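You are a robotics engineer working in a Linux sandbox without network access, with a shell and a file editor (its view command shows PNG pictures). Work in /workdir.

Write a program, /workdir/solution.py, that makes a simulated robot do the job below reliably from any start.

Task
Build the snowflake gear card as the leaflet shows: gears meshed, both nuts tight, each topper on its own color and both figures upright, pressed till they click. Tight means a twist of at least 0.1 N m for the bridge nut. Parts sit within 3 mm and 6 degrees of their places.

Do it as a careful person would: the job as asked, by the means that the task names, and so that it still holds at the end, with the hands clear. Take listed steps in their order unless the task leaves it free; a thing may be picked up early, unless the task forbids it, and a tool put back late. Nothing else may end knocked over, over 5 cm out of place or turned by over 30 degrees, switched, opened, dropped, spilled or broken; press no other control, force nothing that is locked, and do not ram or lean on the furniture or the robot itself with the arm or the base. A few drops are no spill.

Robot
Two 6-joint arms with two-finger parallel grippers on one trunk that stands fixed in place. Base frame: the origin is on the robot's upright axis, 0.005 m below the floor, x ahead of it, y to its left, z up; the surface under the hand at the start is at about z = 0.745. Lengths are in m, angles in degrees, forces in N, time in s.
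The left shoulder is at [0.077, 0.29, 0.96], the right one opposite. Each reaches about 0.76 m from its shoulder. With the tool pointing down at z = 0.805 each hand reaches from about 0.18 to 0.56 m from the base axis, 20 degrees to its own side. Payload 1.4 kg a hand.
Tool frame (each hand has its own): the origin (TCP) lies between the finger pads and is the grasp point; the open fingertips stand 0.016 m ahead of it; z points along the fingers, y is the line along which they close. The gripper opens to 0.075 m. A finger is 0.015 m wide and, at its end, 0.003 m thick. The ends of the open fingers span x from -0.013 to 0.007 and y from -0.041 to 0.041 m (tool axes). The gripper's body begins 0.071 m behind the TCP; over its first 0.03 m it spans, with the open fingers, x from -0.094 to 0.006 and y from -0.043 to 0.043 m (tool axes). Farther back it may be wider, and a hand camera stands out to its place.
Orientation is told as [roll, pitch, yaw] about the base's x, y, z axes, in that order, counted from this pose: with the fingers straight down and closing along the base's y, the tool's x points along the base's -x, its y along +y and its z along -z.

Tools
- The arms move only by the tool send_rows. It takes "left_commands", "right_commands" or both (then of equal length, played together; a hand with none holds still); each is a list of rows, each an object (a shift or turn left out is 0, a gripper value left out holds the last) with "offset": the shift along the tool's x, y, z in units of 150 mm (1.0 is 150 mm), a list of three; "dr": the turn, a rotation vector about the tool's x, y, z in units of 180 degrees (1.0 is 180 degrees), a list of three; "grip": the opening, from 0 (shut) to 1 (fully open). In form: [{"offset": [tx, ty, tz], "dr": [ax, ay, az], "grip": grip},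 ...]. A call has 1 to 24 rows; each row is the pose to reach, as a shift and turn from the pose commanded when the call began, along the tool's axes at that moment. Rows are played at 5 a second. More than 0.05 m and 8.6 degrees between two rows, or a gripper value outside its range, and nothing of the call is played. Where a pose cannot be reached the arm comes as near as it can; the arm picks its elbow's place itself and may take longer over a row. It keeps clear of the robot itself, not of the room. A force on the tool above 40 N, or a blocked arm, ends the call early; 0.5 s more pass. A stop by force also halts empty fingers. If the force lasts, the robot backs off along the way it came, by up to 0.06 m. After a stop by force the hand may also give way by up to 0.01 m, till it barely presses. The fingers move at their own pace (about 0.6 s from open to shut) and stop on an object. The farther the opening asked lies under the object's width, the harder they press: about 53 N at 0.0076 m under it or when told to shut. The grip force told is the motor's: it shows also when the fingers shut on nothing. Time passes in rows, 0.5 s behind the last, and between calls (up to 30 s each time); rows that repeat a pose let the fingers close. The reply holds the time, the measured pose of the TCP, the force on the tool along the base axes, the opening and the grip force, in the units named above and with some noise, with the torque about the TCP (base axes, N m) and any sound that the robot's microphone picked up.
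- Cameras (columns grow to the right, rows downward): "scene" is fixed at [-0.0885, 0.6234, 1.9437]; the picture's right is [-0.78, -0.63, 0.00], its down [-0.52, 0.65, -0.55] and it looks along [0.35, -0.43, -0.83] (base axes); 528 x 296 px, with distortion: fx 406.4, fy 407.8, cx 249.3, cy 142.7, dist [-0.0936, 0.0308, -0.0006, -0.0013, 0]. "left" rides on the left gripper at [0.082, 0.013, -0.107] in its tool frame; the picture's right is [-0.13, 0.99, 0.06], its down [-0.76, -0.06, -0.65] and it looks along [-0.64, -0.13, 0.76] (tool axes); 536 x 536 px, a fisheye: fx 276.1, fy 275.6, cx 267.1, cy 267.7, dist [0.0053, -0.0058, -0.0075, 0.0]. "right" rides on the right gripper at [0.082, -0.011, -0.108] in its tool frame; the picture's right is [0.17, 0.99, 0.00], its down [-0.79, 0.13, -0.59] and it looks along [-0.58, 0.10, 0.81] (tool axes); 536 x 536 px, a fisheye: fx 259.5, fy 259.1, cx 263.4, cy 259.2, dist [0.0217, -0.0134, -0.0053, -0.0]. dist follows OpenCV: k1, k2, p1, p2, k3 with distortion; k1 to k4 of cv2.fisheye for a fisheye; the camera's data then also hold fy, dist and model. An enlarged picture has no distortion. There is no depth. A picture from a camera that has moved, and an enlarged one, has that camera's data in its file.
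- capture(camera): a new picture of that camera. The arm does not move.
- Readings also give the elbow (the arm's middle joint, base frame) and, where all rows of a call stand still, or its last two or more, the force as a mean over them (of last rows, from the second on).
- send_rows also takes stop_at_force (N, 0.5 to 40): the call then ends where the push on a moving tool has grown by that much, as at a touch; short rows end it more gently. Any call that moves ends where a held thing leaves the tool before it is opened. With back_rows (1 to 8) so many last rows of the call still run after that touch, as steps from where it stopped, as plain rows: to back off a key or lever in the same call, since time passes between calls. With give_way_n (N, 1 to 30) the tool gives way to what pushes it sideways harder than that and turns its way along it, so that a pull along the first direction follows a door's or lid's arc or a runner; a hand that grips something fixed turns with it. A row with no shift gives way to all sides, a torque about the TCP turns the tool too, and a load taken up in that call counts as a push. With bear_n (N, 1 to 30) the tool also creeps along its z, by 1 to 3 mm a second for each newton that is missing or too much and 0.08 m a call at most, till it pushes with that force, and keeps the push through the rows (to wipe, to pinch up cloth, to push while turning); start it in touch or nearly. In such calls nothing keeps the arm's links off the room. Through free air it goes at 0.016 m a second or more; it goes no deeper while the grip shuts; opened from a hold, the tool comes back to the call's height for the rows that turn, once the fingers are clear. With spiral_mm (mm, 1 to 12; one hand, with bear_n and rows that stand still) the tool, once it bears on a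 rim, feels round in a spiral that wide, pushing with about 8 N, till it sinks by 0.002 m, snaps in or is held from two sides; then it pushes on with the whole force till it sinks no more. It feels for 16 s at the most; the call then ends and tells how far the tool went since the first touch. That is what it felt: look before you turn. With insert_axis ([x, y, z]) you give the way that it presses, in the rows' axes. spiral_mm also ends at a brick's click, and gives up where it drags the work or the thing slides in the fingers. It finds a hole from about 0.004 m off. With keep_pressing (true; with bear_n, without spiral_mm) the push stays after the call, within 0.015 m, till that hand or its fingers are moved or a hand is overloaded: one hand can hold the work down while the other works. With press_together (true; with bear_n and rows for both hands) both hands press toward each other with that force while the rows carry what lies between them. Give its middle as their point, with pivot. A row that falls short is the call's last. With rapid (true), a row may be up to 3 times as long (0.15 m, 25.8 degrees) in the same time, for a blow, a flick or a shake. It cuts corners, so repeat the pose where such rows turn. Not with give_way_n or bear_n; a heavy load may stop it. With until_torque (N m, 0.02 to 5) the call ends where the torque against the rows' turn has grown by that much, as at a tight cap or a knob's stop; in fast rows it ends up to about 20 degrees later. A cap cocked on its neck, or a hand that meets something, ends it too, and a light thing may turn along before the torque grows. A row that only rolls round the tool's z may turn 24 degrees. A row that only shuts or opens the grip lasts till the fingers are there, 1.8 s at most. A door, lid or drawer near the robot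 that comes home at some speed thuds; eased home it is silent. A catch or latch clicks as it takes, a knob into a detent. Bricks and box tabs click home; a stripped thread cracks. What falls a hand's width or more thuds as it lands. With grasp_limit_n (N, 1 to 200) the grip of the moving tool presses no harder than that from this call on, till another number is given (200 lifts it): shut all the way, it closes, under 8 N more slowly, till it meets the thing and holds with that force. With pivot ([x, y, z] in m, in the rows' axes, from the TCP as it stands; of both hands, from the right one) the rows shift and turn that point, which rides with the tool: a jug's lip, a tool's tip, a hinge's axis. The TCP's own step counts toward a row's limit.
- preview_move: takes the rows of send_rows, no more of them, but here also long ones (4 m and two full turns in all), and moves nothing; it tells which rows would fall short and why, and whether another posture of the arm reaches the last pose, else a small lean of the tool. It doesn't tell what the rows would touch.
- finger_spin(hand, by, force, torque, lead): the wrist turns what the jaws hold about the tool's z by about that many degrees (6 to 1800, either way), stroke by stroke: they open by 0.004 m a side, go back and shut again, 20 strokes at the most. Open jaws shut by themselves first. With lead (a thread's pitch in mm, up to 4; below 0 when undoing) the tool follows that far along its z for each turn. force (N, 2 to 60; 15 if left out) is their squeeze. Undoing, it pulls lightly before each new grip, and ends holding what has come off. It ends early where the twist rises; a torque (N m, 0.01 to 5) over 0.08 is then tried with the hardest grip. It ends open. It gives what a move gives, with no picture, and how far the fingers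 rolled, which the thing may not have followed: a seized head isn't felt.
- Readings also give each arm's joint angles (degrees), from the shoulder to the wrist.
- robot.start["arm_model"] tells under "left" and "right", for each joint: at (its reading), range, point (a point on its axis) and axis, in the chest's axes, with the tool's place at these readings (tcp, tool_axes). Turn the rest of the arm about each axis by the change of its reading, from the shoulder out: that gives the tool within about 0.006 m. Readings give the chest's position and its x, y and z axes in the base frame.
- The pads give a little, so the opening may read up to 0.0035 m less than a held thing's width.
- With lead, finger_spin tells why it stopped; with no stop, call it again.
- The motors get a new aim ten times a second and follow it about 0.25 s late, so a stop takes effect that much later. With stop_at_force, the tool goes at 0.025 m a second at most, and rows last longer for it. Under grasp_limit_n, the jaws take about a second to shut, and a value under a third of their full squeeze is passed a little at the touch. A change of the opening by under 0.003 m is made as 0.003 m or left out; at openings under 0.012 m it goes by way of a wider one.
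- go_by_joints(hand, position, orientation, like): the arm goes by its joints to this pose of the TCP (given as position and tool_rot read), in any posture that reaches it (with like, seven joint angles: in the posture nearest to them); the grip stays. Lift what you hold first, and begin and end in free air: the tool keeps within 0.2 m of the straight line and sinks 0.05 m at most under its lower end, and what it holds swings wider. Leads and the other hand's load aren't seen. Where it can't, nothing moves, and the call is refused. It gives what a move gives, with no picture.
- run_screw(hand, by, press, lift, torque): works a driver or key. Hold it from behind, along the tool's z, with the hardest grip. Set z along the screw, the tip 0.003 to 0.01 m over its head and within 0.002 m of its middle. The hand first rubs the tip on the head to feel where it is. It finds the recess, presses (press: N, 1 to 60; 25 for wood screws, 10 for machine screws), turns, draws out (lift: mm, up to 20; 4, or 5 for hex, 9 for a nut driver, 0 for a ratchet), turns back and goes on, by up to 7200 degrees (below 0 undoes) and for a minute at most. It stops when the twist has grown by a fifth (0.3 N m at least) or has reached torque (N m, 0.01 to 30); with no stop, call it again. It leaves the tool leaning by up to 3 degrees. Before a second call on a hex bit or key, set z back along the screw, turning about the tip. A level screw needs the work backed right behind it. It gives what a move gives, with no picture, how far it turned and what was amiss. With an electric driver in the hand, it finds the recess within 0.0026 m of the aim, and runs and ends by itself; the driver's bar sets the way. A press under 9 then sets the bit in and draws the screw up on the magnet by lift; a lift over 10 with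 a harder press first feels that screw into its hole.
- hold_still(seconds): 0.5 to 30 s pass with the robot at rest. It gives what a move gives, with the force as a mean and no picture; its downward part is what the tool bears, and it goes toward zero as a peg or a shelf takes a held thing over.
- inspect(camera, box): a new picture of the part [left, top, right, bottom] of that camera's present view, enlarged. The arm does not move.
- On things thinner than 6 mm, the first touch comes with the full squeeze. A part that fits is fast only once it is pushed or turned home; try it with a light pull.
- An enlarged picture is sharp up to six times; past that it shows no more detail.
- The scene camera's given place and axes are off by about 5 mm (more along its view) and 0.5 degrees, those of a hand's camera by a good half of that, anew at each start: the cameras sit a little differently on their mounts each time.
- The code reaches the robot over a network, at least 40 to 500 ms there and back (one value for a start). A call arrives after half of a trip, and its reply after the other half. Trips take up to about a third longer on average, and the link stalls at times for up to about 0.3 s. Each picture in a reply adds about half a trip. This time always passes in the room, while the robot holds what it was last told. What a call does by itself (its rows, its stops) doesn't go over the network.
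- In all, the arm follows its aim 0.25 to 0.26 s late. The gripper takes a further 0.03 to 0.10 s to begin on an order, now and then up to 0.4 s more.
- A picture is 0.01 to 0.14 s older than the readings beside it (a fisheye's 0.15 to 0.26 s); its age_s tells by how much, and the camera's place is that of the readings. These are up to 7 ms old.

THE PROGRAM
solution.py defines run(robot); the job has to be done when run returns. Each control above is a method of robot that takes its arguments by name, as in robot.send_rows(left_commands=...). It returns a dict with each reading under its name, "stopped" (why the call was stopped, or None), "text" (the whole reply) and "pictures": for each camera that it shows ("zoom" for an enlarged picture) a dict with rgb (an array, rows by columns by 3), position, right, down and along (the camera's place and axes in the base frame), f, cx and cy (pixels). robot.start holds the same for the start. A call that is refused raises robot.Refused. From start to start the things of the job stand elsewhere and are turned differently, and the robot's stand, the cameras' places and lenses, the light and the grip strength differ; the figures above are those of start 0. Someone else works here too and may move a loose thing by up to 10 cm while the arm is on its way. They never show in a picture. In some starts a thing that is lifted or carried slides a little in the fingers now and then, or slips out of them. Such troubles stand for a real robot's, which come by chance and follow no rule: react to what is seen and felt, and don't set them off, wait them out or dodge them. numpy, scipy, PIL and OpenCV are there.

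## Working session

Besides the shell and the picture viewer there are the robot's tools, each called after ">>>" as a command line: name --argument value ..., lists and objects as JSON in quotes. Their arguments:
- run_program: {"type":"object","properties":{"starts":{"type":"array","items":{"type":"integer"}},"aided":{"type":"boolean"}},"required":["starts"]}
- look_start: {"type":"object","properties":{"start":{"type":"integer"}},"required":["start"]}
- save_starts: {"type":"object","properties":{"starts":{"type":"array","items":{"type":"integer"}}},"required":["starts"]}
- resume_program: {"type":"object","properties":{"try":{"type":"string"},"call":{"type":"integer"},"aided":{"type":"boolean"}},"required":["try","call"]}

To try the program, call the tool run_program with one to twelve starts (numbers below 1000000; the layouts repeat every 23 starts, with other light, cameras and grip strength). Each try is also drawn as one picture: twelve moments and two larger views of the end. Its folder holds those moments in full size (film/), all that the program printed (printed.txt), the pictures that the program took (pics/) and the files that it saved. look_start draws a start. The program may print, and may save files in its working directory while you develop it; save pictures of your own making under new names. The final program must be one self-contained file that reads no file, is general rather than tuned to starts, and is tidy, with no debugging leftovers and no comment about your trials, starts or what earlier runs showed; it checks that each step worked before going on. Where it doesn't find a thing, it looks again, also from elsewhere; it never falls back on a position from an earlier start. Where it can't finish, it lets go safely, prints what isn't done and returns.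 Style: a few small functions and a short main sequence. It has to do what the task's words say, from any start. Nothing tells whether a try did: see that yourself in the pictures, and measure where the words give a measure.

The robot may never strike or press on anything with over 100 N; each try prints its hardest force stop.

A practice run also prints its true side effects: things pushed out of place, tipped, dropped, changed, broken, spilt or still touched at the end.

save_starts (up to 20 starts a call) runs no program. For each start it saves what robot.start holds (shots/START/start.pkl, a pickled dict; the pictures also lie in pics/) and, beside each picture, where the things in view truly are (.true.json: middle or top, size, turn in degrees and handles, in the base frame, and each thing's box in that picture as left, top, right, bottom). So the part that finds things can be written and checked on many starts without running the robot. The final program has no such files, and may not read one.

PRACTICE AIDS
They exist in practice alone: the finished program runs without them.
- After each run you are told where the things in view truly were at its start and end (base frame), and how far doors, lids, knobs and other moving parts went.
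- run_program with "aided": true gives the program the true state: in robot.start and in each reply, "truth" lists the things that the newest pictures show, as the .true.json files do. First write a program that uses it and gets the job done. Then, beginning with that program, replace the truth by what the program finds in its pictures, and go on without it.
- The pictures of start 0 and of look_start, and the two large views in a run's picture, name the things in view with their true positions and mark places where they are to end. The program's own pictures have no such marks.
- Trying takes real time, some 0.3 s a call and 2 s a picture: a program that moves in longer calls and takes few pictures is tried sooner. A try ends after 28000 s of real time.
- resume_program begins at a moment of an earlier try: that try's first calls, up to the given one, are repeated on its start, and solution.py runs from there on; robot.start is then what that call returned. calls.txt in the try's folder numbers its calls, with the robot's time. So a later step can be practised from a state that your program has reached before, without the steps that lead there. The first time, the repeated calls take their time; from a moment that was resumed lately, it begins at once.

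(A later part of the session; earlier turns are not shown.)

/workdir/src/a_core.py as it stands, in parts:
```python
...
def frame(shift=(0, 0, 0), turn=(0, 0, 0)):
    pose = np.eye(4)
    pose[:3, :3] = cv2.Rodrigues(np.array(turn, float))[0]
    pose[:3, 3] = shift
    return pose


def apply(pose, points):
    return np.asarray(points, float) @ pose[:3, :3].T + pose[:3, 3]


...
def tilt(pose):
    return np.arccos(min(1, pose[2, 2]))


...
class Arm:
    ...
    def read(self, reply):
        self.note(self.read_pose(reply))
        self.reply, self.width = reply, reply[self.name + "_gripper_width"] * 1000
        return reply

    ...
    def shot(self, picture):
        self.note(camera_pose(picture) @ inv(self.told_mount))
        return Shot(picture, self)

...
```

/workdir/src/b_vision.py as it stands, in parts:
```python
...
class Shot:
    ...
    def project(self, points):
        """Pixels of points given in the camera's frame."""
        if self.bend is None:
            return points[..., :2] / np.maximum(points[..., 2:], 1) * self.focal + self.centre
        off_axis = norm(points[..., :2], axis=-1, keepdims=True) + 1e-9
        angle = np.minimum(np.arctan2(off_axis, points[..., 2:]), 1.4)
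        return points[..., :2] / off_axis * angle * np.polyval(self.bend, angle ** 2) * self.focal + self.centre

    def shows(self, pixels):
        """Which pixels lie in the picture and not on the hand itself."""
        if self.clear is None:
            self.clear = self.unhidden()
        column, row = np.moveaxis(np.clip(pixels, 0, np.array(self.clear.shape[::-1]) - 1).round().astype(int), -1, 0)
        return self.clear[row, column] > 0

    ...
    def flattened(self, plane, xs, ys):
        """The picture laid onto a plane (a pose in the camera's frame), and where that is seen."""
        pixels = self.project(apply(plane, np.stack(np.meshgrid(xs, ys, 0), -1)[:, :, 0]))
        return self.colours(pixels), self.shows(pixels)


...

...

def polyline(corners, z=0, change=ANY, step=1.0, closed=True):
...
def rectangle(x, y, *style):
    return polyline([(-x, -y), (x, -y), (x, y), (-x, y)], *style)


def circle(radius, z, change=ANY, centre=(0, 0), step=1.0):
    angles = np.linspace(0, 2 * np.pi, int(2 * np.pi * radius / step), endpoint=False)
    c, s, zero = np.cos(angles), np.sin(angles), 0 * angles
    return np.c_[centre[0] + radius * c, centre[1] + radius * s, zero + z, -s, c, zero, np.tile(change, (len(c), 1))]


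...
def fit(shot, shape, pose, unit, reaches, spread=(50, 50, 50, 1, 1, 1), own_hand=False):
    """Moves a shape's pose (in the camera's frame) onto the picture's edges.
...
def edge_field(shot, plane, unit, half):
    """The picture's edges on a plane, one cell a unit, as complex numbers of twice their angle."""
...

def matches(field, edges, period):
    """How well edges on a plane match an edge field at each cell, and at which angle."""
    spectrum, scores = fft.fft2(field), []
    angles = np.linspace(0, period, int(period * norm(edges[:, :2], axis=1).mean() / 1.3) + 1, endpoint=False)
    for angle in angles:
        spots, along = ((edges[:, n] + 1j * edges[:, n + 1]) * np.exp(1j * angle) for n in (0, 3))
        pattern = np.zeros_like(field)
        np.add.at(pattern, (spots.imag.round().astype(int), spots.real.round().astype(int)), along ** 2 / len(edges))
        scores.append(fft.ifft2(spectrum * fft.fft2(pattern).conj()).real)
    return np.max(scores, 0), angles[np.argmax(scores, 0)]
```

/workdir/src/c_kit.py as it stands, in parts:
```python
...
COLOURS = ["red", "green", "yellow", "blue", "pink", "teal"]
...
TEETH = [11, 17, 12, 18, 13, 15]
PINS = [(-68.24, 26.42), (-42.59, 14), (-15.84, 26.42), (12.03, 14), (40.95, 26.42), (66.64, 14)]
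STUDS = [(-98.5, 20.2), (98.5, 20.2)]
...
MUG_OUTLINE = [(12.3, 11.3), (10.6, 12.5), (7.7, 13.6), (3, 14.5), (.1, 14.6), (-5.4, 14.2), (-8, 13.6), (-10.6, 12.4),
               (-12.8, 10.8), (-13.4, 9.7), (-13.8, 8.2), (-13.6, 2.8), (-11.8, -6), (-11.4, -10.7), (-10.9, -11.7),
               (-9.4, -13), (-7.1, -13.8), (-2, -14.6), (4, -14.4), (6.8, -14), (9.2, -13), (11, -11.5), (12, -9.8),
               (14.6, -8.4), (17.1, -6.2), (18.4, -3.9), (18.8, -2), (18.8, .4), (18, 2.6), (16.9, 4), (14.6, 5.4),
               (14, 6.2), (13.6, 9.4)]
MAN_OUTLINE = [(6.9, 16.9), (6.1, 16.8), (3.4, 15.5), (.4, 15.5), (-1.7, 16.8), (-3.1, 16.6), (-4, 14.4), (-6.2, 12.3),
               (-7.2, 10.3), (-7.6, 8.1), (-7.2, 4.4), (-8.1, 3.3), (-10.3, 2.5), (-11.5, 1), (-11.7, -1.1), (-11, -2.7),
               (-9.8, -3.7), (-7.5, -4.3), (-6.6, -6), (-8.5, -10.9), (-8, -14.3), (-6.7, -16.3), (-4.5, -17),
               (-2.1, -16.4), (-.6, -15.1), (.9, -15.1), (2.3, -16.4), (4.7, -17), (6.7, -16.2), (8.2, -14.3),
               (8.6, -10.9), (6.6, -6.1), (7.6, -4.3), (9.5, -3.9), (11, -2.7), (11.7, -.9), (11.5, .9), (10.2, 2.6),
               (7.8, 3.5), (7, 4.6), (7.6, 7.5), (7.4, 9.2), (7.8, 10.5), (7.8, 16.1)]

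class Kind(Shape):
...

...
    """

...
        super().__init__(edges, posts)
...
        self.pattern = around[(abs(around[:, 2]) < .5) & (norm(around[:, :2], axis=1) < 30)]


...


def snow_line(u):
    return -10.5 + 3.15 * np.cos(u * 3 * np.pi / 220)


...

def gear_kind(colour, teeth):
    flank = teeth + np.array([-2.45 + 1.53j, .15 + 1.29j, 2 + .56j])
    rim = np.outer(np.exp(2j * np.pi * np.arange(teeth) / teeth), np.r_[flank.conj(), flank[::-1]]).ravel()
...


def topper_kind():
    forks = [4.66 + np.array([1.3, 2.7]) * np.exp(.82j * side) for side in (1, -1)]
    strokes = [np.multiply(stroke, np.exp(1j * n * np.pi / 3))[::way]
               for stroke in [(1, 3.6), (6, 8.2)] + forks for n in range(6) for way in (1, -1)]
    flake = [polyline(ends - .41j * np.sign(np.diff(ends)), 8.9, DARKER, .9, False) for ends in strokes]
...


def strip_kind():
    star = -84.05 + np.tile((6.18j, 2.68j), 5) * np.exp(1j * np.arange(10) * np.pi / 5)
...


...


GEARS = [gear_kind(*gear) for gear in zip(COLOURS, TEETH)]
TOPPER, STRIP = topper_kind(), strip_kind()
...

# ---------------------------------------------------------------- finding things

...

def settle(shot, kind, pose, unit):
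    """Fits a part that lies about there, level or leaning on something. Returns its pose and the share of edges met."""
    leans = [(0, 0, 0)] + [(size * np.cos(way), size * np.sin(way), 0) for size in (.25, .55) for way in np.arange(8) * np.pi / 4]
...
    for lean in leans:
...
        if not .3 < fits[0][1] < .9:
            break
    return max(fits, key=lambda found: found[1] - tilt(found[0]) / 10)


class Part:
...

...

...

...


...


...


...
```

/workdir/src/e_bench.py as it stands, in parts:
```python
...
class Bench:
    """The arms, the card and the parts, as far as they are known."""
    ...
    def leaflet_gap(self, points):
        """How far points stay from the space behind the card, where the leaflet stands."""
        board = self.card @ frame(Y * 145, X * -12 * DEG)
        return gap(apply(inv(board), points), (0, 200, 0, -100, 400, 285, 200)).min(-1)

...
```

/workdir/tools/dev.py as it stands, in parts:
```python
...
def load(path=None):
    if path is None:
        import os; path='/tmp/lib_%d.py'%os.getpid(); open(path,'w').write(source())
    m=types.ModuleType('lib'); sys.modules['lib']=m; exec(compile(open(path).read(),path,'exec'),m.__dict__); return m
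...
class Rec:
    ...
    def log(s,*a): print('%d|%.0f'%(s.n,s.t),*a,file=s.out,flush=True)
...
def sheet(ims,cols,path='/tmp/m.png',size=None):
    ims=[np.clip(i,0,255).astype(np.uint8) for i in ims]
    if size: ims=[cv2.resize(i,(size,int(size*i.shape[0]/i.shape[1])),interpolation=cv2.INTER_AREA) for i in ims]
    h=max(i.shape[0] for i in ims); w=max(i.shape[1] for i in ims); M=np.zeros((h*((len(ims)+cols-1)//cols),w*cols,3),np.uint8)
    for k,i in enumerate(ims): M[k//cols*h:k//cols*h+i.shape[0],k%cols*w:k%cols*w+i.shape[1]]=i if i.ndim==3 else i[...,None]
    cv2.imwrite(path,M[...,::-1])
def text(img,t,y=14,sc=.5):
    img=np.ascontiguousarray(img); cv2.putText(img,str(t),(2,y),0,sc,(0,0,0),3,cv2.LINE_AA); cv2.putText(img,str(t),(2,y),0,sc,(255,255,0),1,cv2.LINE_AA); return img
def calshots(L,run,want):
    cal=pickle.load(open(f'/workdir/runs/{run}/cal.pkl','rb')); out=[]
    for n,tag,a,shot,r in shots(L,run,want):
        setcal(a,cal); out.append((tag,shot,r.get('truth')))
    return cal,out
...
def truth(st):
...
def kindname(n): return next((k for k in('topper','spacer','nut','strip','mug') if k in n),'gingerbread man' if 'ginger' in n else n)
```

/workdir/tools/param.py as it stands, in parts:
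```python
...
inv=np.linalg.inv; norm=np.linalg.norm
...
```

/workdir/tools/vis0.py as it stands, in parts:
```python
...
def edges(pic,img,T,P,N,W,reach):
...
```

View /tmp/m.png

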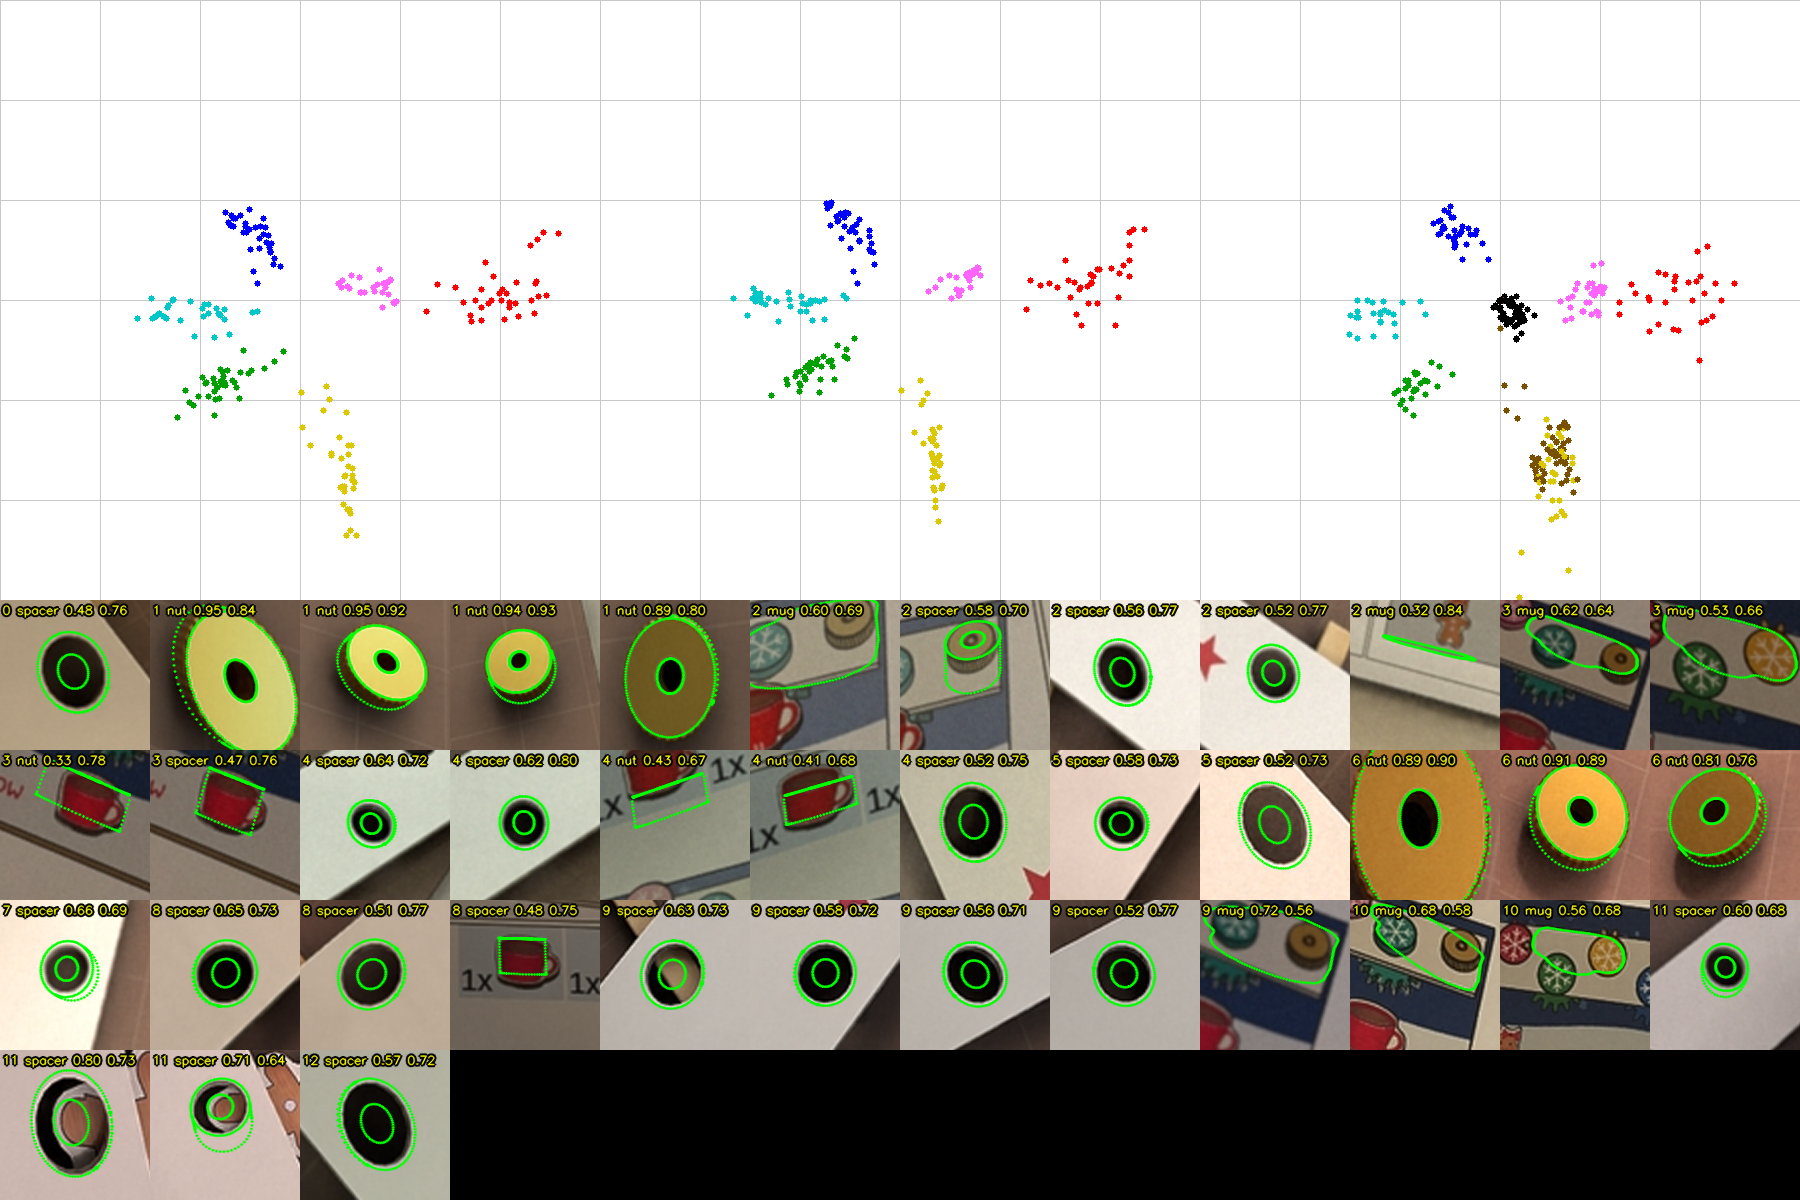

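```bash
cd /workdir && python - <<'E'
s=open('src/b_vision.py').read()
s=s.replace('ANY, DARKER = (0, 0, 0), (-.5, -1, -.25)','ANY, DARKER, LIGHTER = (0, 0, 0), (-.5, -1, -.25), (.5, 1, .25)')
open('src/b_vision.py','w').write(s)
s=open('src/d_calib.py').read(); s=s.replace('np.negative(DARKER)','LIGHTER'); open('src/d_calib.py','w').write(s)
s=open('src/c_kit.py').read()
a=s.index('class Kind'); b=s.index('def snow_line'); c=s.index('def gear_kind'); d=s.index('# ---------------------------------------------------------------- finding things'); e=s.index('def settle')
s=s[:a]+'''class Kind(Shape):
    """A kind of part, described upright.

    mark: the middle of the edges that it is known by; period: the turn after which it looks the same;
    bars: the least match and share of edges that a find needs; solids: its body, as in `gap`;
    holds: where the fingertips take it (x, y, z, heading, width).
    """

    def __init__(self, name, edges, posts=(), *, mark, period, bars, solids, holds):
        super().__init__(edges, posts)
        self.name, self.mark, self.period, self.bars = name, np.array(mark), period, np.array(bars)
        self.solids, self.holds = solids, np.array(holds)
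        around = self.edges - np.r_[mark, np.zeros(6)]
        self.pattern = around[(abs(around[:, 2]) < .5) & (norm(around[:, :2], axis=1) < 30)]


def all_round(z, width):
    return [(0, 0, z, heading, width) for heading in range(0, 360, 15)]


'''+s[b:c]+'''def gear_kind(colour, teeth):
    flank = teeth + np.array([-2.45 + 1.53j, .15 + 1.29j, 2 + .56j])
    rim = np.outer(np.exp(2j * np.pi * np.arange(teeth) / teeth), np.r_[flank.conj(), flank[::-1]]).ravel()
    return Kind(colour + " gear", [polyline(rim, 4.75, step=.9), circle(2.72, 15.2, step=.4), circle(2.03, 19.1, step=.4)],
                [(0, 0, 4.65, 4.75, 14.2), (0, 0, 2.72, 15.2, 18.4)], mark=(0, 0, 4.75), period=2 * np.pi / teeth,
                bars=(.22, .62), solids=[(0, 0, teeth + 2, 0, 4.75), (0, 0, 4.65, 0, 19.1)], holds=all_round(5.8, 9.3))


def topper_kind():
    forks = [4.66 + np.array([1.3, 2.7]) * np.exp(.82j * side) for side in (1, -1)]
    strokes = [np.multiply(stroke, np.exp(1j * n * np.pi / 3))[::way]
               for stroke in [(1, 3.6), (6, 8.2)] + forks for n in range(6) for way in (1, -1)]
    flake = [polyline(ends - .41j * np.sign(np.diff(ends)), 8.9, DARKER, .9, False) for ends in strokes]
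    return Kind("topper", flake + [circle(10.3, 8.73, step=.7), circle(10.45, 4.05, step=.7)], [(0, 0, 10.45, 4.05, 8.72)],
                mark=(0, 0, 8.9), period=np.pi / 3, bars=(.28, .53), solids=[(0, 0, 10.45, 0, 8.9)], holds=all_round(1.8, 20.9))


def strip_kind():
    star = -84.05 + np.tile((6.18j, 2.68j), 5) * np.exp(1j * np.arange(10) * np.pi / 5)
    holes = [circle(5.5, 3.1, ANY, (u, v - 20.2)) for u, v in PINS] + [circle(2.88, 3.1, ANY, (u, 0), .6) for u, _ in STUDS]
    return Kind("strip", [rectangle(108.6, 16.26, 3.1, DARKER, 2), polyline(star, 3.1, LIGHTER, .4)] + holes,
                mark=(-84, 0, 3.1), period=2 * np.pi, bars=(.42, .8), solids=[(0, 0, 0, 0, 3.1, 108.6, 16.26)],
                holds=[(u, 0, 0, heading, 32.5) for u in range(-40, 41, 10) for heading in (0, 180)])


def figure_kind(name, outline, solids, holds):
    return Kind(name, [polyline(outline, 8.1, DARKER, .6)], mark=(0, 0, 8.1), period=2 * np.pi, bars=(.5, .72), solids=solids,
                holds=[(x, y, 1.8, heading + turn, width) for x, y, heading, width in holds for turn in (0, 180)])


GEARS = [gear_kind(*gear) for gear in zip(COLOURS, TEETH)]
TOPPER, STRIP = topper_kind(), strip_kind()
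SPACER = Kind("spacer", [circle(6.2, 9.3, step=.4), circle(2.65, 9.3, LIGHTER, step=.25), circle(6.2, 0, step=.8)],
              [(0, 0, 6.2, 0, 9.29)], mark=(0, 0, 9.3), period=0, bars=(.45, .76), solids=[(0, 0, 6.2, 0, 9.3)],
              holds=all_round(1.8, 12.4))
NUT = Kind("nut", [circle(8.8, 9.3, step=.4), circle(2.6, 9.3, LIGHTER, step=.2), circle(9.2, 2.3, step=.8)],
           [(0, 0, 9.2, 2.3, 8.8)], mark=(0, 0, 9.3), period=0, bars=(.5, .62), solids=[(0, 0, 9.3, 0, 9.3)],
           holds=all_round(1.8, 18.6))
MAN = figure_kind("gingerbread man", MAN_OUTLINE, [(0, 0, 3, 0, 8.1, 5.6, 14), (0, -.5, 3.5, 0, 8.1, 8.2, 0)],
                  [(0, -.5, 90, 23.4)])
MUG = figure_kind("mug", MUG_OUTLINE, [(0, 0, 6, 0, 8.1, 7.8, 8.6), (12, -1, 7, 0, 8.1)],
                  [(0, 0, 0, 29.2), (3, 0, 100, 31)])
KINDS = [STRIP, *GEARS, MAN, MUG, TOPPER, NUT, SPACER]


'''+s[d:e]+'''def settle(shot, kind, pose, unit):
    """Fits a part that lies about there, level or leaning on something. Returns its pose and the share of edges met."""
    leans = [(0, 0, 0)] + [(size * np.cos(way), size * np.sin(way), 0) for size in (.25, .55) for way in np.arange(8) * np.pi / 4]
    camera, fits, spread = shot.pose, [], (9, 9, 2 + norm(kind.mark[:2]) / 4, .05, .05, .3)
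    pixels = round(shot.focal[0] * unit / norm(camera[:3, 3] - pose[:3, 3]))
    for lean in leans:
        guess = inv(camera) @ pose @ frame(kind.mark * unit, lean) @ frame(-kind.mark * unit)
        seen, share = fit(shot, kind, guess, unit, (4 + 2 * pixels, 3 + pixels, 3 + pixels // 2, 3, 2, 2), spread)
        fits.append((camera @ seen, share * (tilt(inv(guess) @ seen) < .4)))
        if not .3 < fits[0][1] < .9:
            break
    return max(fits, key=lambda found: found[1] - tilt(found[0]) / 10)


class Part:
    """A part as last seen. merit tells how sure the find is; tint is its colour as red + i blue, over green."""

    def __init__(self, kind, pose, merit, tint):
        self.kind, self.pose, self.merit, self.tint = kind, pose, merit, tint

    def off_colour(self, colour):
        ratio = np.log((self.tint + 1e-6) / TINTS[COLOURS.index(colour)])
        return np.hypot(ratio.real / 2, ratio.imag)

    def gap(self, points, unit):
        local = apply(inv(self.pose), points) / unit
        return np.min([gap(local, solid) for solid in self.kind.solids], 0) * unit


def tint_of(shot, kind, pose, unit):
    radius = kind.solids[0][2] - (1.2 if kind is TOPPER else 5.5) if kind in GEARS + [TOPPER] else 4
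    spots = np.vstack([kind.mark, circle(radius, kind.mark[2])[:, :3]])
    colours = np.log(shot.colours(shot.project(apply(inv(shot.pose) @ pose, spots * unit))[None])[0] + 10)
    red, green, blue = np.median(colours, 0) - (colours[0] if kind is TOPPER else 0)
    return red - green + 1j * (blue - green)


def in_view(shot, kind, pose, unit):
    return shot.shows(shot.project(apply(inv(shot.pose) @ pose, (kind.pattern[:, :3] + kind.mark) * unit))).mean()


def leads(shot, kinds, centre, radius, unit):
    """Places around centre that look like one of the kinds, best first: (match over the kind's bar, kind, pose)."""
    half, found = 4 * round(radius / unit / 4), []
    field = edge_field(shot, frame(centre), unit, half)
    for kind in kinds:
        score, angle = matches(field, kind.pattern, kind.period)
        for row, column in np.argwhere((score == ndimage.maximum_filter(score, 9)) & (score > .7 * kind.bars[0])):
            pose = frame(centre + unit * np.array([column - half, row - half, 0]), Z * angle[row, column])
            found.append((score[row, column] / kind.bars[0], kind, pose @ frame(-kind.mark * unit)))
    return sorted(found, key=lambda lead: -lead[0])


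def same_place(a, b, unit):
    return norm(apply(a.pose, a.kind.mark * unit)[:2] - apply(b.pose, b.kind.mark * unit)[:2]) < 10 * unit


def recognise(shot, hints, unit, patience=12):
    """The parts that bear out these leads; gives up after so many false ones."""
    parts = []
    for match, kind, pose in hints:
        part = Part(kind, pose, 0, 0)
        if patience and not any(same_place(part, other, unit) for other in parts) and in_view(shot, kind, pose, unit) > .8:
            part.pose, share = settle(shot, kind, pose, unit)
            part.merit, part.tint = share - kind.bars[1], tint_of(shot, kind, part.pose, unit)
            if part.merit > max(0, 1 - match) / 4 and (kind not in GEARS or part.off_colour(kind.name.split()[0]) < .8):
                parts.append(part)
            else:
                patience -= 1
    return parts


'''
s=s.replace('TEETH = [11','TINTS = [.95 + .08j, -.45 - .38j, .2 - .8j, -.25 + .36j, .32 + .08j, -.6 - .03j]\nTEETH = [11')
open('src/c_kit.py','w').write(s)
E
cat > /tmp/d5.py <<'E'
import sys; sys.path.insert(0,'/workdir/tools')
from param import *
L=load(); from lib import *
TR=pickle.load(open('/tmp/truth.pkl','rb'))
for st in map(int,sys.argv[1:]):
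    cal,S=calshots(L,f'014_start{st}',lambda t:t[0]=='tile'); u=cal['unit']; C=cal['card']; t0=time.time(); P=[]
    B=Bench.__new__(Bench); B.card=C
    for i,(t,s,_) in enumerate(S):
        h=[l for l in leads(s,KINDS,np.r_[t[1][:2],C[2,3]+2*u],135,u) if B.leaflet_gap(l[2][None,:3,3])>-5]
        P+=recognise(s,h,u)
    K=[]
    for p in sorted(P,key=lambda p:-p.merit):
        if not any(same_place(p,o,u) for o in K): K.append(p)
    cnt={k.name:sum(p.kind is k for p in K)-dict(topper=6,nut=2,spacer=2).get(k.name,1) for k in KINDS}
    err=[];
    for t in TR[st]:
        c=[p for p in K if p.kind.name==kindname(t['name'])]
        if not c: continue
        p=min(c,key=lambda p:norm(p.pose[:2,3]-np.array(t['centre'][:2])*1000)); d=norm(apply(p.pose,Z*t['size'][2]*500)[:2]-np.array(t['centre'][:2])*1000)
        if d>8 or abs(tilt(p.pose)/DEG-t['tilt'])>6: err.append((t['name'],round(d),t['tilt'],round(tilt(p.pose)/DEG)))
        elif p.kind is TOPPER and min(COLOURS,key=p.off_colour)!=t['name'].split()[0]: err.append(('colour',t['name']))
    print(st,'%.0fs'%(time.time()-t0),{k:v for k,v in cnt.items() if v},'weak',[(p.kind.name,round(float(p.merit),2)) for p in K if p.merit<.1],err)
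    pickle.dump([(p.kind.name,p.pose,p.merit,p.tint) for p in K],open(f'/workdir/runs/014_start{st}/parts.pkl','wb'))
E
export OMP_NUM_THREADS=1; python /tmp/d5.py 0 1 2 3 4 5 6 & python /tmp/d5.py 7 8 9 10 11 12; wait
```

```text
7 23s {'gingerbread man': -1} weak [] [('bridge nut', 4, 0, 14), ('bridge nut', 7, 0, 14)]
8 17s {'topper': -1} weak [] [('steel spacer', 6, 0, 6), ('steel spacer', 6, 0, 18), ('green snowflake topper', 78, 0, 18), ('blue snowflake topper', 3, 0, 18), ('pink snowflake topper', 1, 0, 12), ('teal snowflake topper', 2, 0, 14), ('bridge nut', 5, 0, 14)]
9 18s {} weak [] [('yellow snowflake topper', 2, 0, 15), ('pink snowflake topper', 1, 0, 15)]
10 19s {'pink gear': -1, 'topper': -1} weak [('strip', 0.02)] [('steel spacer', 3, 0, 25), ('red snowflake topper', 7, 0, 8), ('pink snowflake topper', 245, 42, 8), ('bridge nut', 8, 0, 14)]
11 20s {'gingerbread man': -1} weak [] [('steel spacer', 2, 0, 12), ('green snowflake topper', 2, 0, 7), ('bridge nut', 2, 0, 12)]
12 20s {} weak [] [('pink snowflake topper', 4, 1, 10), ('bridge nut', 5, 0, 14), ('cocoa mug figure', 8, 0, 0)]
0 21s {} weak [] [('steel spacer', 2, 0, 18), ('red snowflake topper', 3, 0, 7), ('bridge nut', 0, 0, 14), ('bridge nut', 1, 0, 14)]
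1 21s {} weak [] [('yellow gear', 10, 0, 1), ('red snowflake topper', 0, 0, 14), ('bridge nut', 7, 0, 17)]
2 22s {} weak [] []
3 20s {} weak [] [('bridge nut', 2, 0, 13), ('bridge nut', 1, 0, 8)]
4 20s {'topper': -1} weak [('pink gear', 0.1)] [('red gear', 11, 0, 2), ('yellow gear', 6, 0, 7), ('blue gear', 8, 0, 1), ('red snowflake topper', 2, 0, 14), ('green snowflake topper', 3, 0, 6), ('yellow snowflake topper', 90, 0, 1)]
5 19s {} weak [('nut', 0.07)] [('green gear', 8, 0, 0), ('teal gear', 8, 0, 0), ('red snowflake topper', 2, 0, 16), ('bridge nut', 5, 0, 9)]
6 23s {} weak [] [('steel spacer', 4, 0, 12), ('blue snowflake topper', 3, 0, 8)]
```

```bash
cd /workdir && python - <<'E'
s=open('src/c_kit.py').read()
s=s.replace('''def recognise(shot, hints, unit, patience=12):
    """The parts that bear out these leads; gives up after so many false ones."""
    parts = []
''','''def recognise(shot, hints, unit, patience=2):
    """The parts that bear out these leads; gives a kind up after so many false ones."""
    parts, failed = [], []
''')
s=s.replace('''        if patience and not any(same_place(part, other, unit) for other in parts) and in_view(shot, kind, pose, unit) > .8:
            part.pose, share = settle(shot, kind, pose, unit)
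            part.merit, part.tint = share - kind.bars[1], tint_of(shot, kind, part.pose, unit)
            if part.merit > max(0, 1 - match) / 4 and (kind not in GEARS or part.off_colour(kind.name.split()[0]) < .8):
                parts.append(part)
            else:
                patience -= 1
''','''        taken = any(same_place(part, other, unit) for other in parts)
        if taken or failed.count(kind) == patience or in_view(shot, kind, pose, unit) < .8:
            continue
        part.pose, share = settle(shot, kind, pose, unit)
        part.merit, part.tint = share - kind.bars[1], tint_of(shot, kind, part.pose, unit)
        if part.merit > max(0, 1 - match) / 4 and (kind not in GEARS or part.off_colour(kind.name.split()[0]) < .8):
            parts.append(part)
        else:
            failed.append(kind)
''').replace('tilt(found[0]) / 10','tilt(found[0]) / 4')
open('src/c_kit.py','w').write(s)
E
cat > /tmp/d6.py <<'E'
import sys; sys.path.insert(0,'/workdir/tools')
from param import *
L=load(); from lib import *
TR=pickle.load(open('/tmp/truth.pkl','rb')); ims=[]
for st,name in[(8,'green snowflake topper'),(4,'yellow snowflake topper'),(10,'pink gear'),(10,'white bridge strip'),(7,'white bridge strip'),(1,'white bridge strip')]:
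    cal,S=calshots(L,f'014_start{st}',lambda t:t[0]=='tile'); u=cal['unit']; C=cal['card']
    c=np.array([t for t in TR[st] if t['name']==name][0]['centre'])*1000; k=[k for k in KINDS if k.name==kindname(name)]
    for t,s,_ in sorted(S,key=lambda x:norm(x[0][1]-c))[:2]:
        h=[l for l in leads(s,k,np.r_[t[1][:2],C[2,3]+2*u],135,u) if norm(l[2][:2,3]-c[:2])<25][:2]
        print(st,name,(t[1]-c).round(),[np.array([m,in_view(s,kk,p,u),settle(s,kk,p,u)[1]]) for m,kk,p in h]); ims.append(text(s.rgb[::-1,::-1],f'{st} {name}'))
sheet(ims,4,size=450)
E
python /tmp/d6.py
```

```text
8 green snowflake topper [35. 42.  7.] [array([1.57, 1.  , 0.96]), array([0.89, 1.  , 0.26])]
8 green snowflake topper [ 28. -98.   7.] [array([1.61, 1.  , 0.88]), array([0.93, 1.  , 0.24])]
4 yellow snowflake topper [17. 21.  8.] [array([1.67, 1.  , 0.96]), array([0.77, 1.  , 0.26])]
4 yellow snowflake topper [-113.   21.    8.] [array([1.59, 1.  , 0.78]), array([0.77, 1.  , 0.27])]
10 pink gear [  3. -65.   2.] [array([1.67, 1.  , 0.82])]
10 pink gear [-2. 75.  2.] [array([1.62, 1.  , 0.76])]
10 white bridge strip [ 24. -42.   5.] [array([1.25, 1.  , 0.79])]
10 white bridge strip [19. 98.  5.] [array([0.9 , 1.  , 0.21])]
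7 white bridge strip [ 28. -59.  -4.] [array([0.82, 1.  , 0.62])]
7 white bridge strip [34. 81. -4.] [array([0.83, 1.  , 0.46])]
1 white bridge strip [ 24. -36.   7.] [array([1.46, 1.  , 0.92])]
1 white bridge strip [ 17. 103.   7.] [array([1.06, 1.  , 0.64])]
```

View /tmp/m.png

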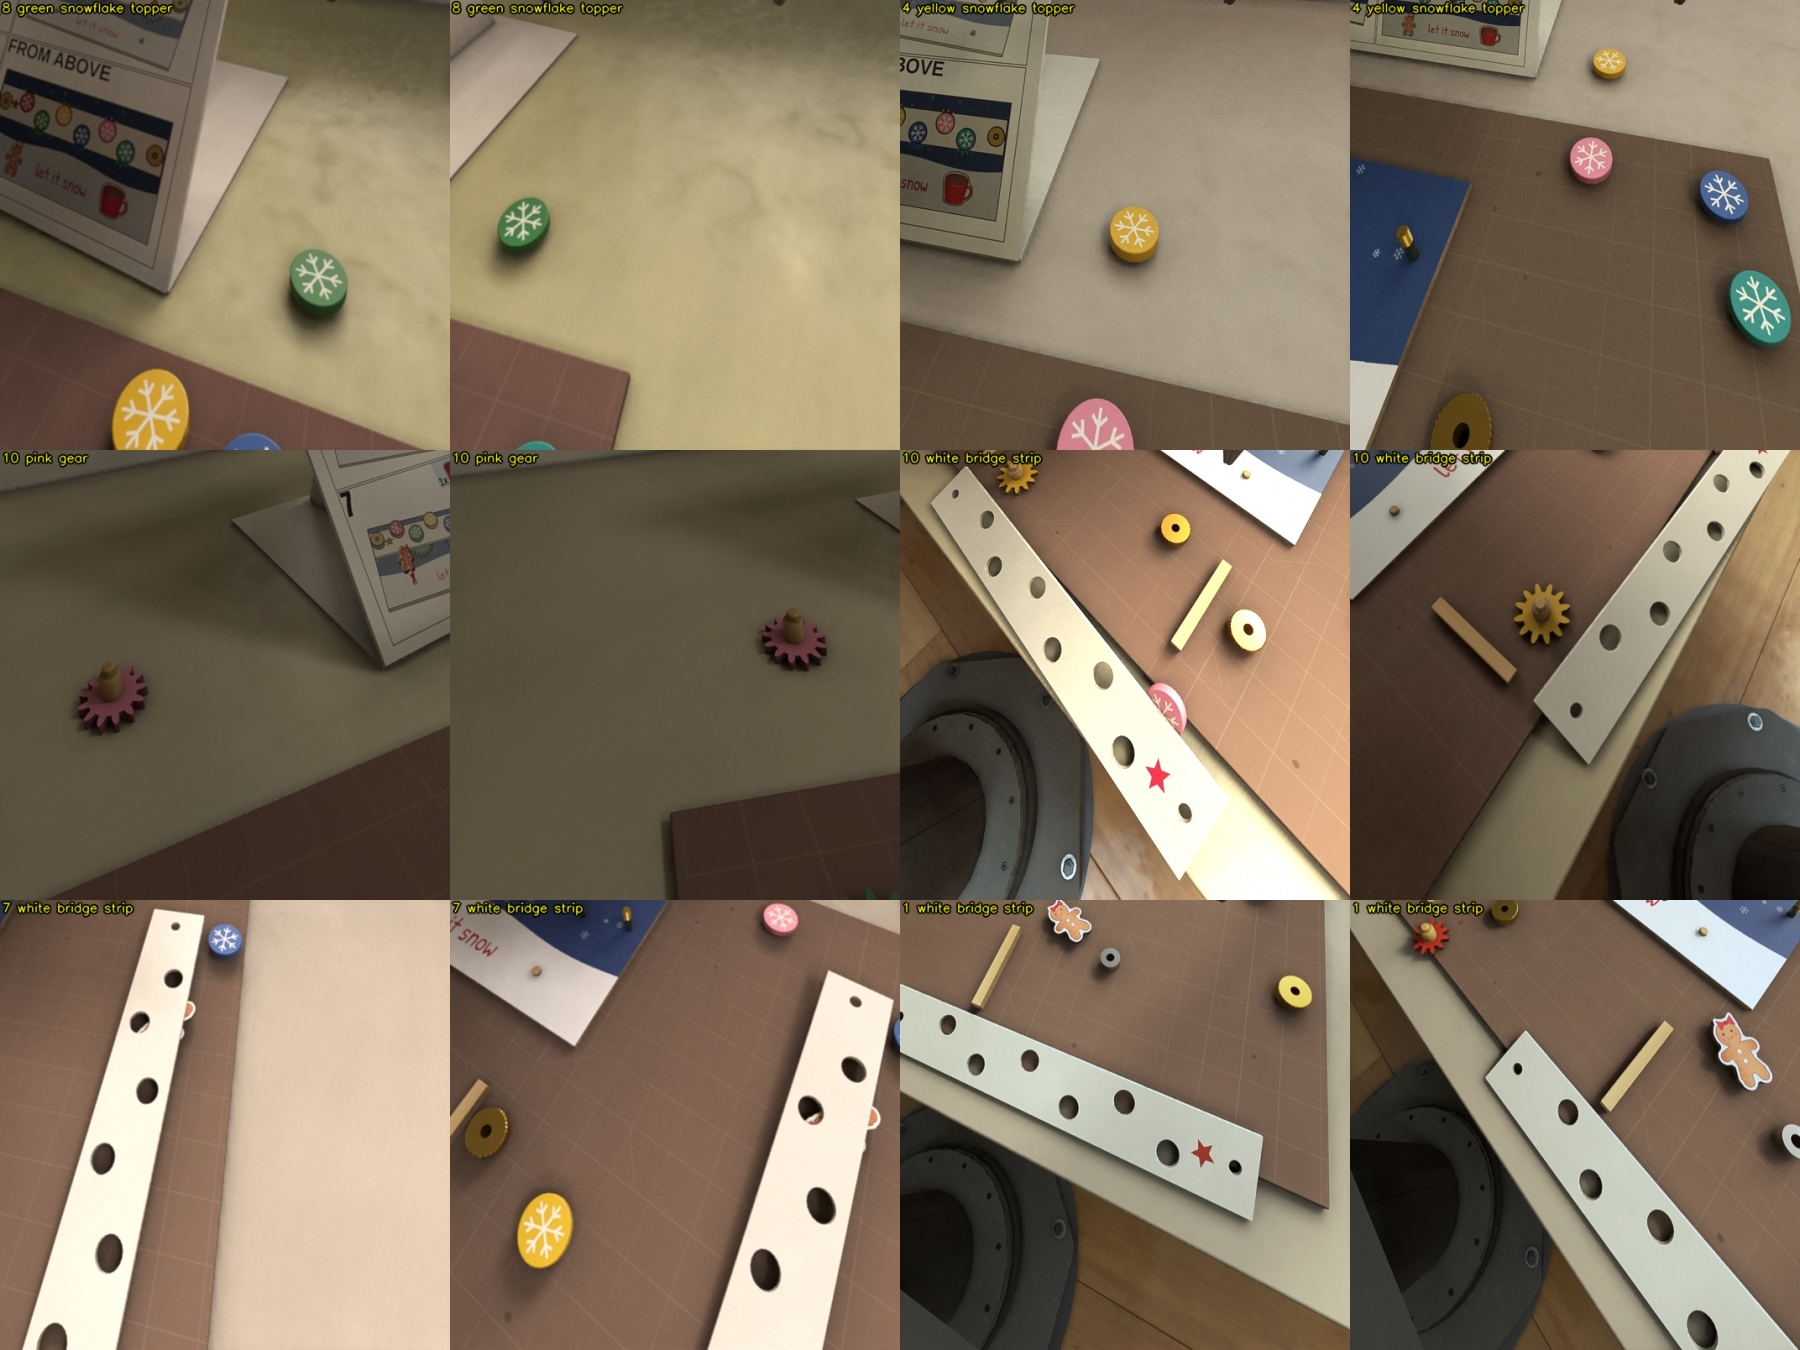

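```bash
cd /workdir && cat > /tmp/l1.py <<'E'
import sys; sys.path.insert(0,'/workdir/tools')
from param import *
L=load(); from lib import *
TR=pickle.load(open('/tmp/truth.pkl','rb')); ims=[]
for st in range(13):
    for t in TR[st]:
        if 'leaflet' in t['name'] or 'board' in t['name'] or 'panel' in t['name']: print(st,t)
for st in (0,2,7,12):
    cal,S=calshots(L,f'014_start{st}',lambda t:t[0] in('wide','cal')); u=cal['unit']; C=cal['card']; print(st,u,yaw(C)/DEG,C[:3,3],[t[0] for t,_,_ in S].count('wide'))
    for i in (6,18):
        s=S[i][1]; f,m=s.flattened(inv(s.pose)@C@frame((0,165,-12),X*78*DEG),np.arange(-300,300,1.),np.arange(340,-30,-1.)); ims.append(f*1.3)
    ims.append(S[-1][1].rgb[::-1,::-1][:370])
sheet(ims,3)
E
python /tmp/l1.py
```

```text
7 {'name': 'brown project board', 'centre': [0.458, 0.067, 0.753], 'size': [0.715, 0.336, 0.015], 'yaw': -92.0, 'tilt': 0, 'foot_top_z': [0.745, 0.76]}
7 {'name': 'snowy back panel', 'centre': [0.496, 0.066, 0.768], 'size': [0.288, 0.138, 0.035], 'yaw': -92.0, 'tilt': 0, 'foot_top_z': [0.751, 0.786]}
7 {'name': 'gear card leaflet', 'centre': [0.777, 0.061, 0.869], 'size': [0.391, 0.179, 0.247], 'yaw': -103.0, 'tilt': 0, 'foot_top_z': [0.745, 0.992]}
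12 {'name': 'snowy back panel', 'centre': [0.429, -0.091, 0.77], 'size': [0.281, 0.134, 0.034], 'yaw': -94.0, 'tilt': 0, 'foot_top_z': [0.753, 0.787]}
0 1.3636773452609972 -92.1951951793419 [490.87  55.74 759.15] 6
2 1.1936416737688749 -86.54313220232272 [537.55 -17.84 763.88] 6
7 1.3082431004366895 -91.76040361635029 [496.86  66.62 757.73] 6
12 1.2784390545290594 -94.23222042595371 [430.5  -92.34 762.11] 6
```

View /tmp/m.png

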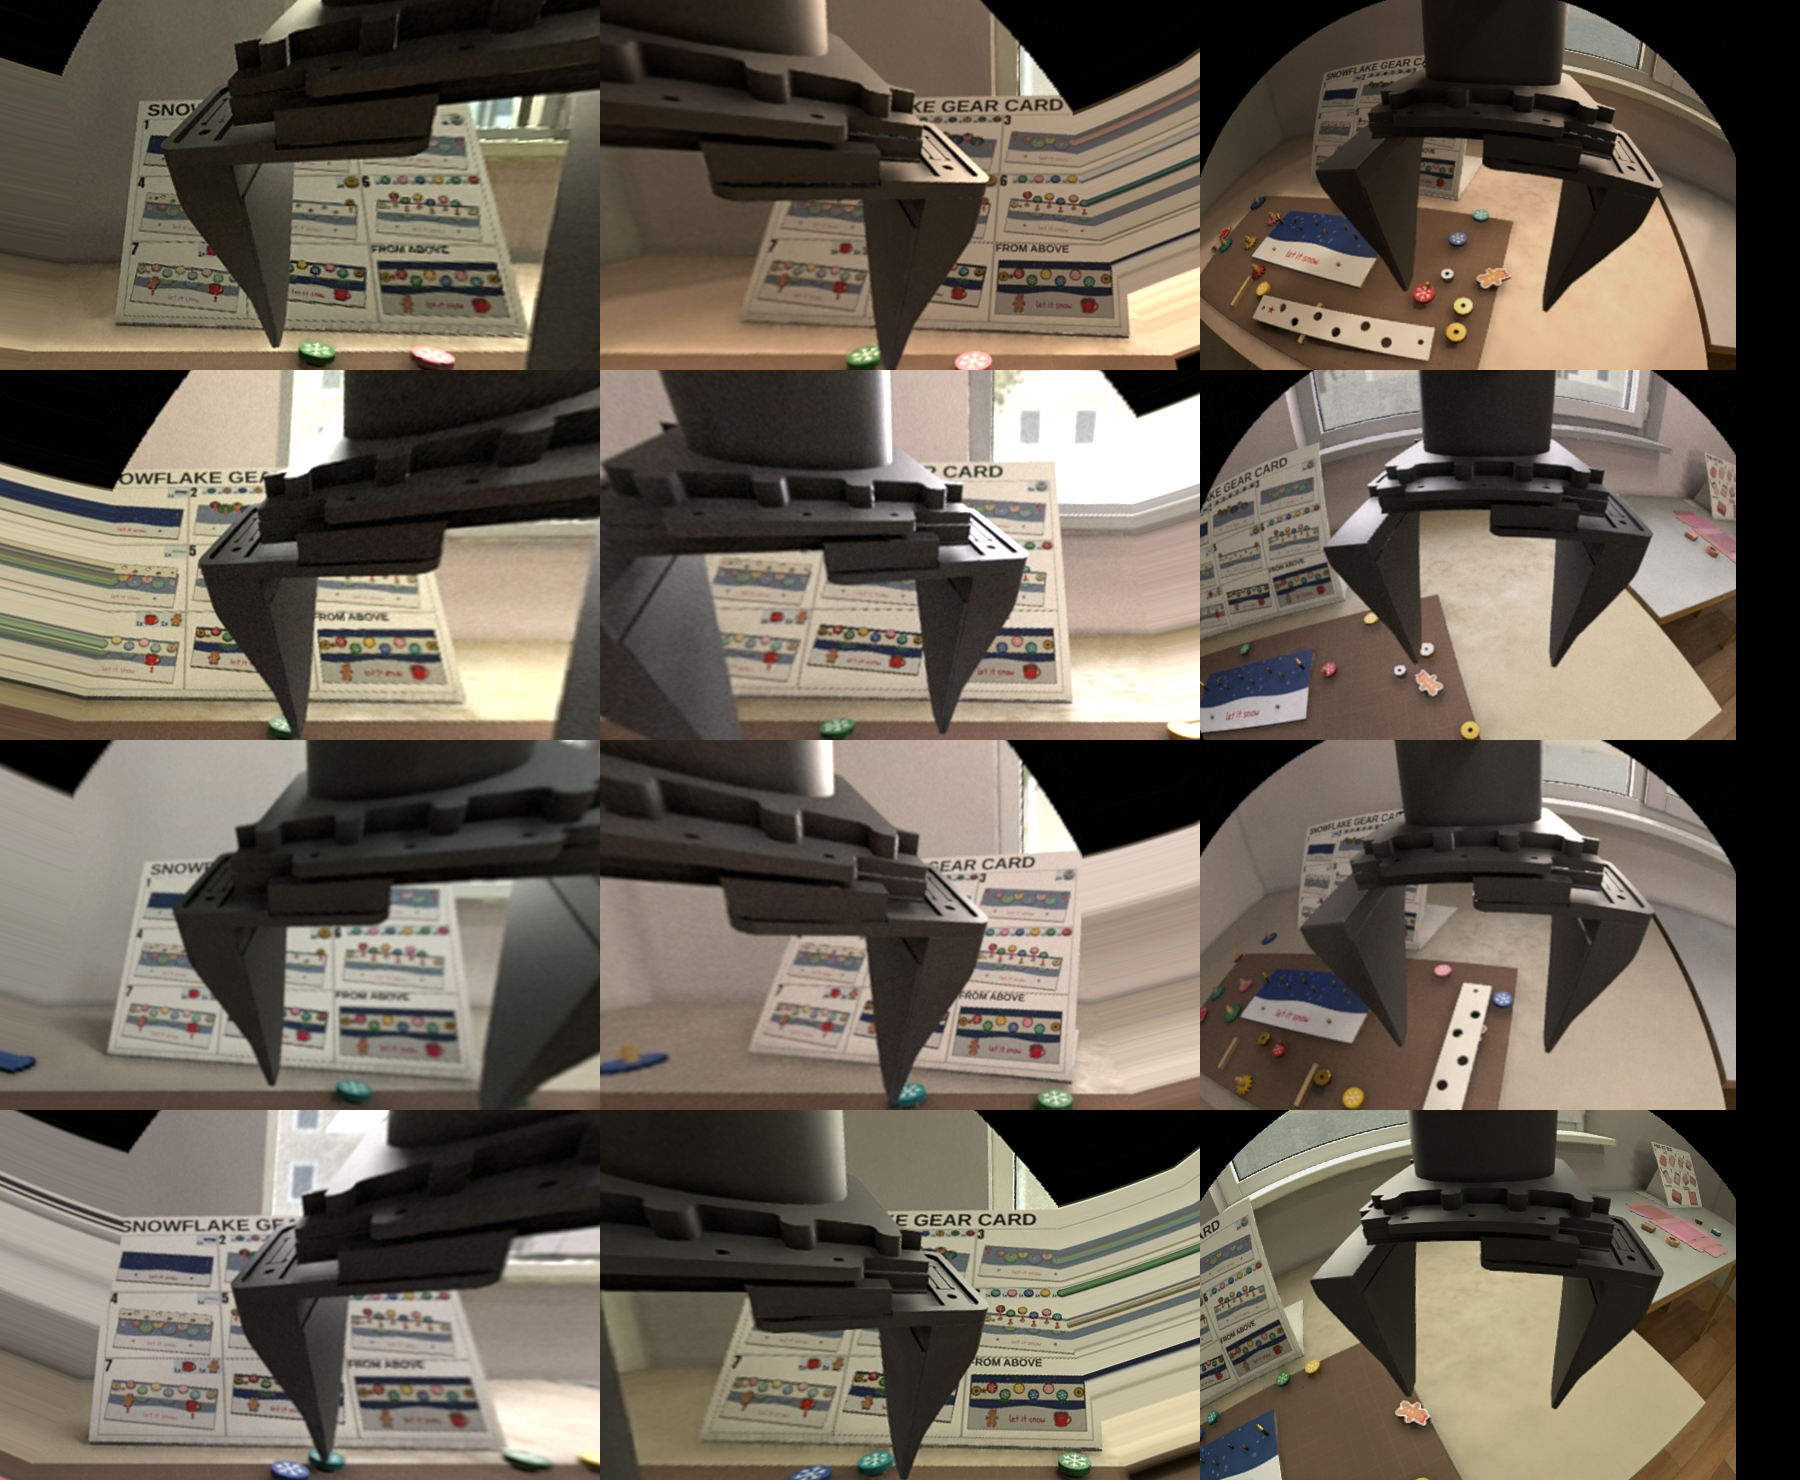

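```bash
cd /workdir && python - <<'E'
s=open('src/b_vision.py').read()
s=s.replace('''def matches(field, edges, period):
    """How well edges on a plane match an edge field at each cell, and at which angle."""''','''def matches(field, edges, span):
    """How well edges on a plane match an edge field at each cell, and at which angle within the span."""''')
s=s.replace("np.linspace(0, period, int(period * norm(edges[:, :2], axis=1).mean() / 1.3) + 1, endpoint=False)","span * np.linspace(-.5, .5, int(span * norm(edges[:, :2], axis=1).mean() / 1.3) + 1, endpoint=False)")
open('src/b_vision.py','w').write(s)
E
cat > /tmp/l2.py <<'E'
import sys; sys.path.insert(0,'/workdir/tools')
from param import *
L=load(); from lib import *
ims=[]
for st in range(13):
    cal,S=calshots(L,f'014_start{st}',lambda t:t[0]=='tile'); u=cal['unit']; C=cal['card']; plane=C@frame(Z*-4.65*u); H=160
    F=np.array([edge_field(s,plane,2*u,H) for _,s,_ in S]); F=F.sum(0)/np.maximum(1,(F!=0).sum(0))
    im=np.dstack([np.clip(abs(F)*255,0,255).astype(np.uint8)]*3); im=cv2.resize(im,None,fx=2,fy=2); o=[]
    for E,v in((rectangle(273.2,128.4,0,ANY,2),-29),(polyline([(-149.5,0),(149.5,0)],0,ANY,2,False),146)):
        E2=E.copy(); E2[:,:2]/=2; sc,an=matches(F,E2,.55); r0=H+v//2-18; w=sc[r0:r0+37,H-18:H+19]; r,c=np.unravel_index(w.argmax(),w.shape); r+=r0; c+=H-18
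        o+=[(c-H)*2,(r-H)*2,an[r,c]/DEG,w.max()]
        for p in apply(frame((2*c,2*r,0),Z*an[r,c]),E[::4,:3]): cv2.circle(im,(int(p[0]),int(p[1])),1,(255,0,0),-1)
    for sx in(-80,80): cv2.rectangle(im,(2*H+sx-3,2*H-120-25),(2*H+sx+3,2*H-120+25),(0,255,0))
    print(st,np.array(o)); ims.append(text(im[::-1][110:510,20:620],st))
sheet(ims[1:],3)
E
python /tmp/l2.py
```

```text
0 [-18.   -32.     0.     0.46  16.   130.    -3.94   0.88]
1 [  4.   -24.     0.     0.47 -36.   148.     0.     0.82]
2 [ 26.   -20.     0.     0.46 -10.   152.    -1.97   0.84]
3 [-20.   -32.     0.     0.65  34.   142.     1.97   0.85]
4 [-20.   -34.     0.     0.41 -34.   116.     0.     0.85]
5 [ 12.   -30.     0.     0.58  -8.   144.    -7.88   0.81]
6 [ 18.   -50.     0.     0.42   2.   126.    -3.94   0.85]
7 [  0.   -30.     0.     0.74 -14.   144.   -11.82   0.88]
8 [ 10.   -32.     0.     0.51 -28.   130.    -5.91   0.87]
9 [-22.   -52.     0.     0.43  32.   146.     3.94   0.86]
10 [ 12.   -30.     0.     0.61  36.   142.     5.91   0.81]
11 [  0.   -46.     0.66   0.56  24.   146.     0.     0.88]
12 [  0.   -30.     0.     0.68  -4.   128.    -1.97   0.9 ]
```

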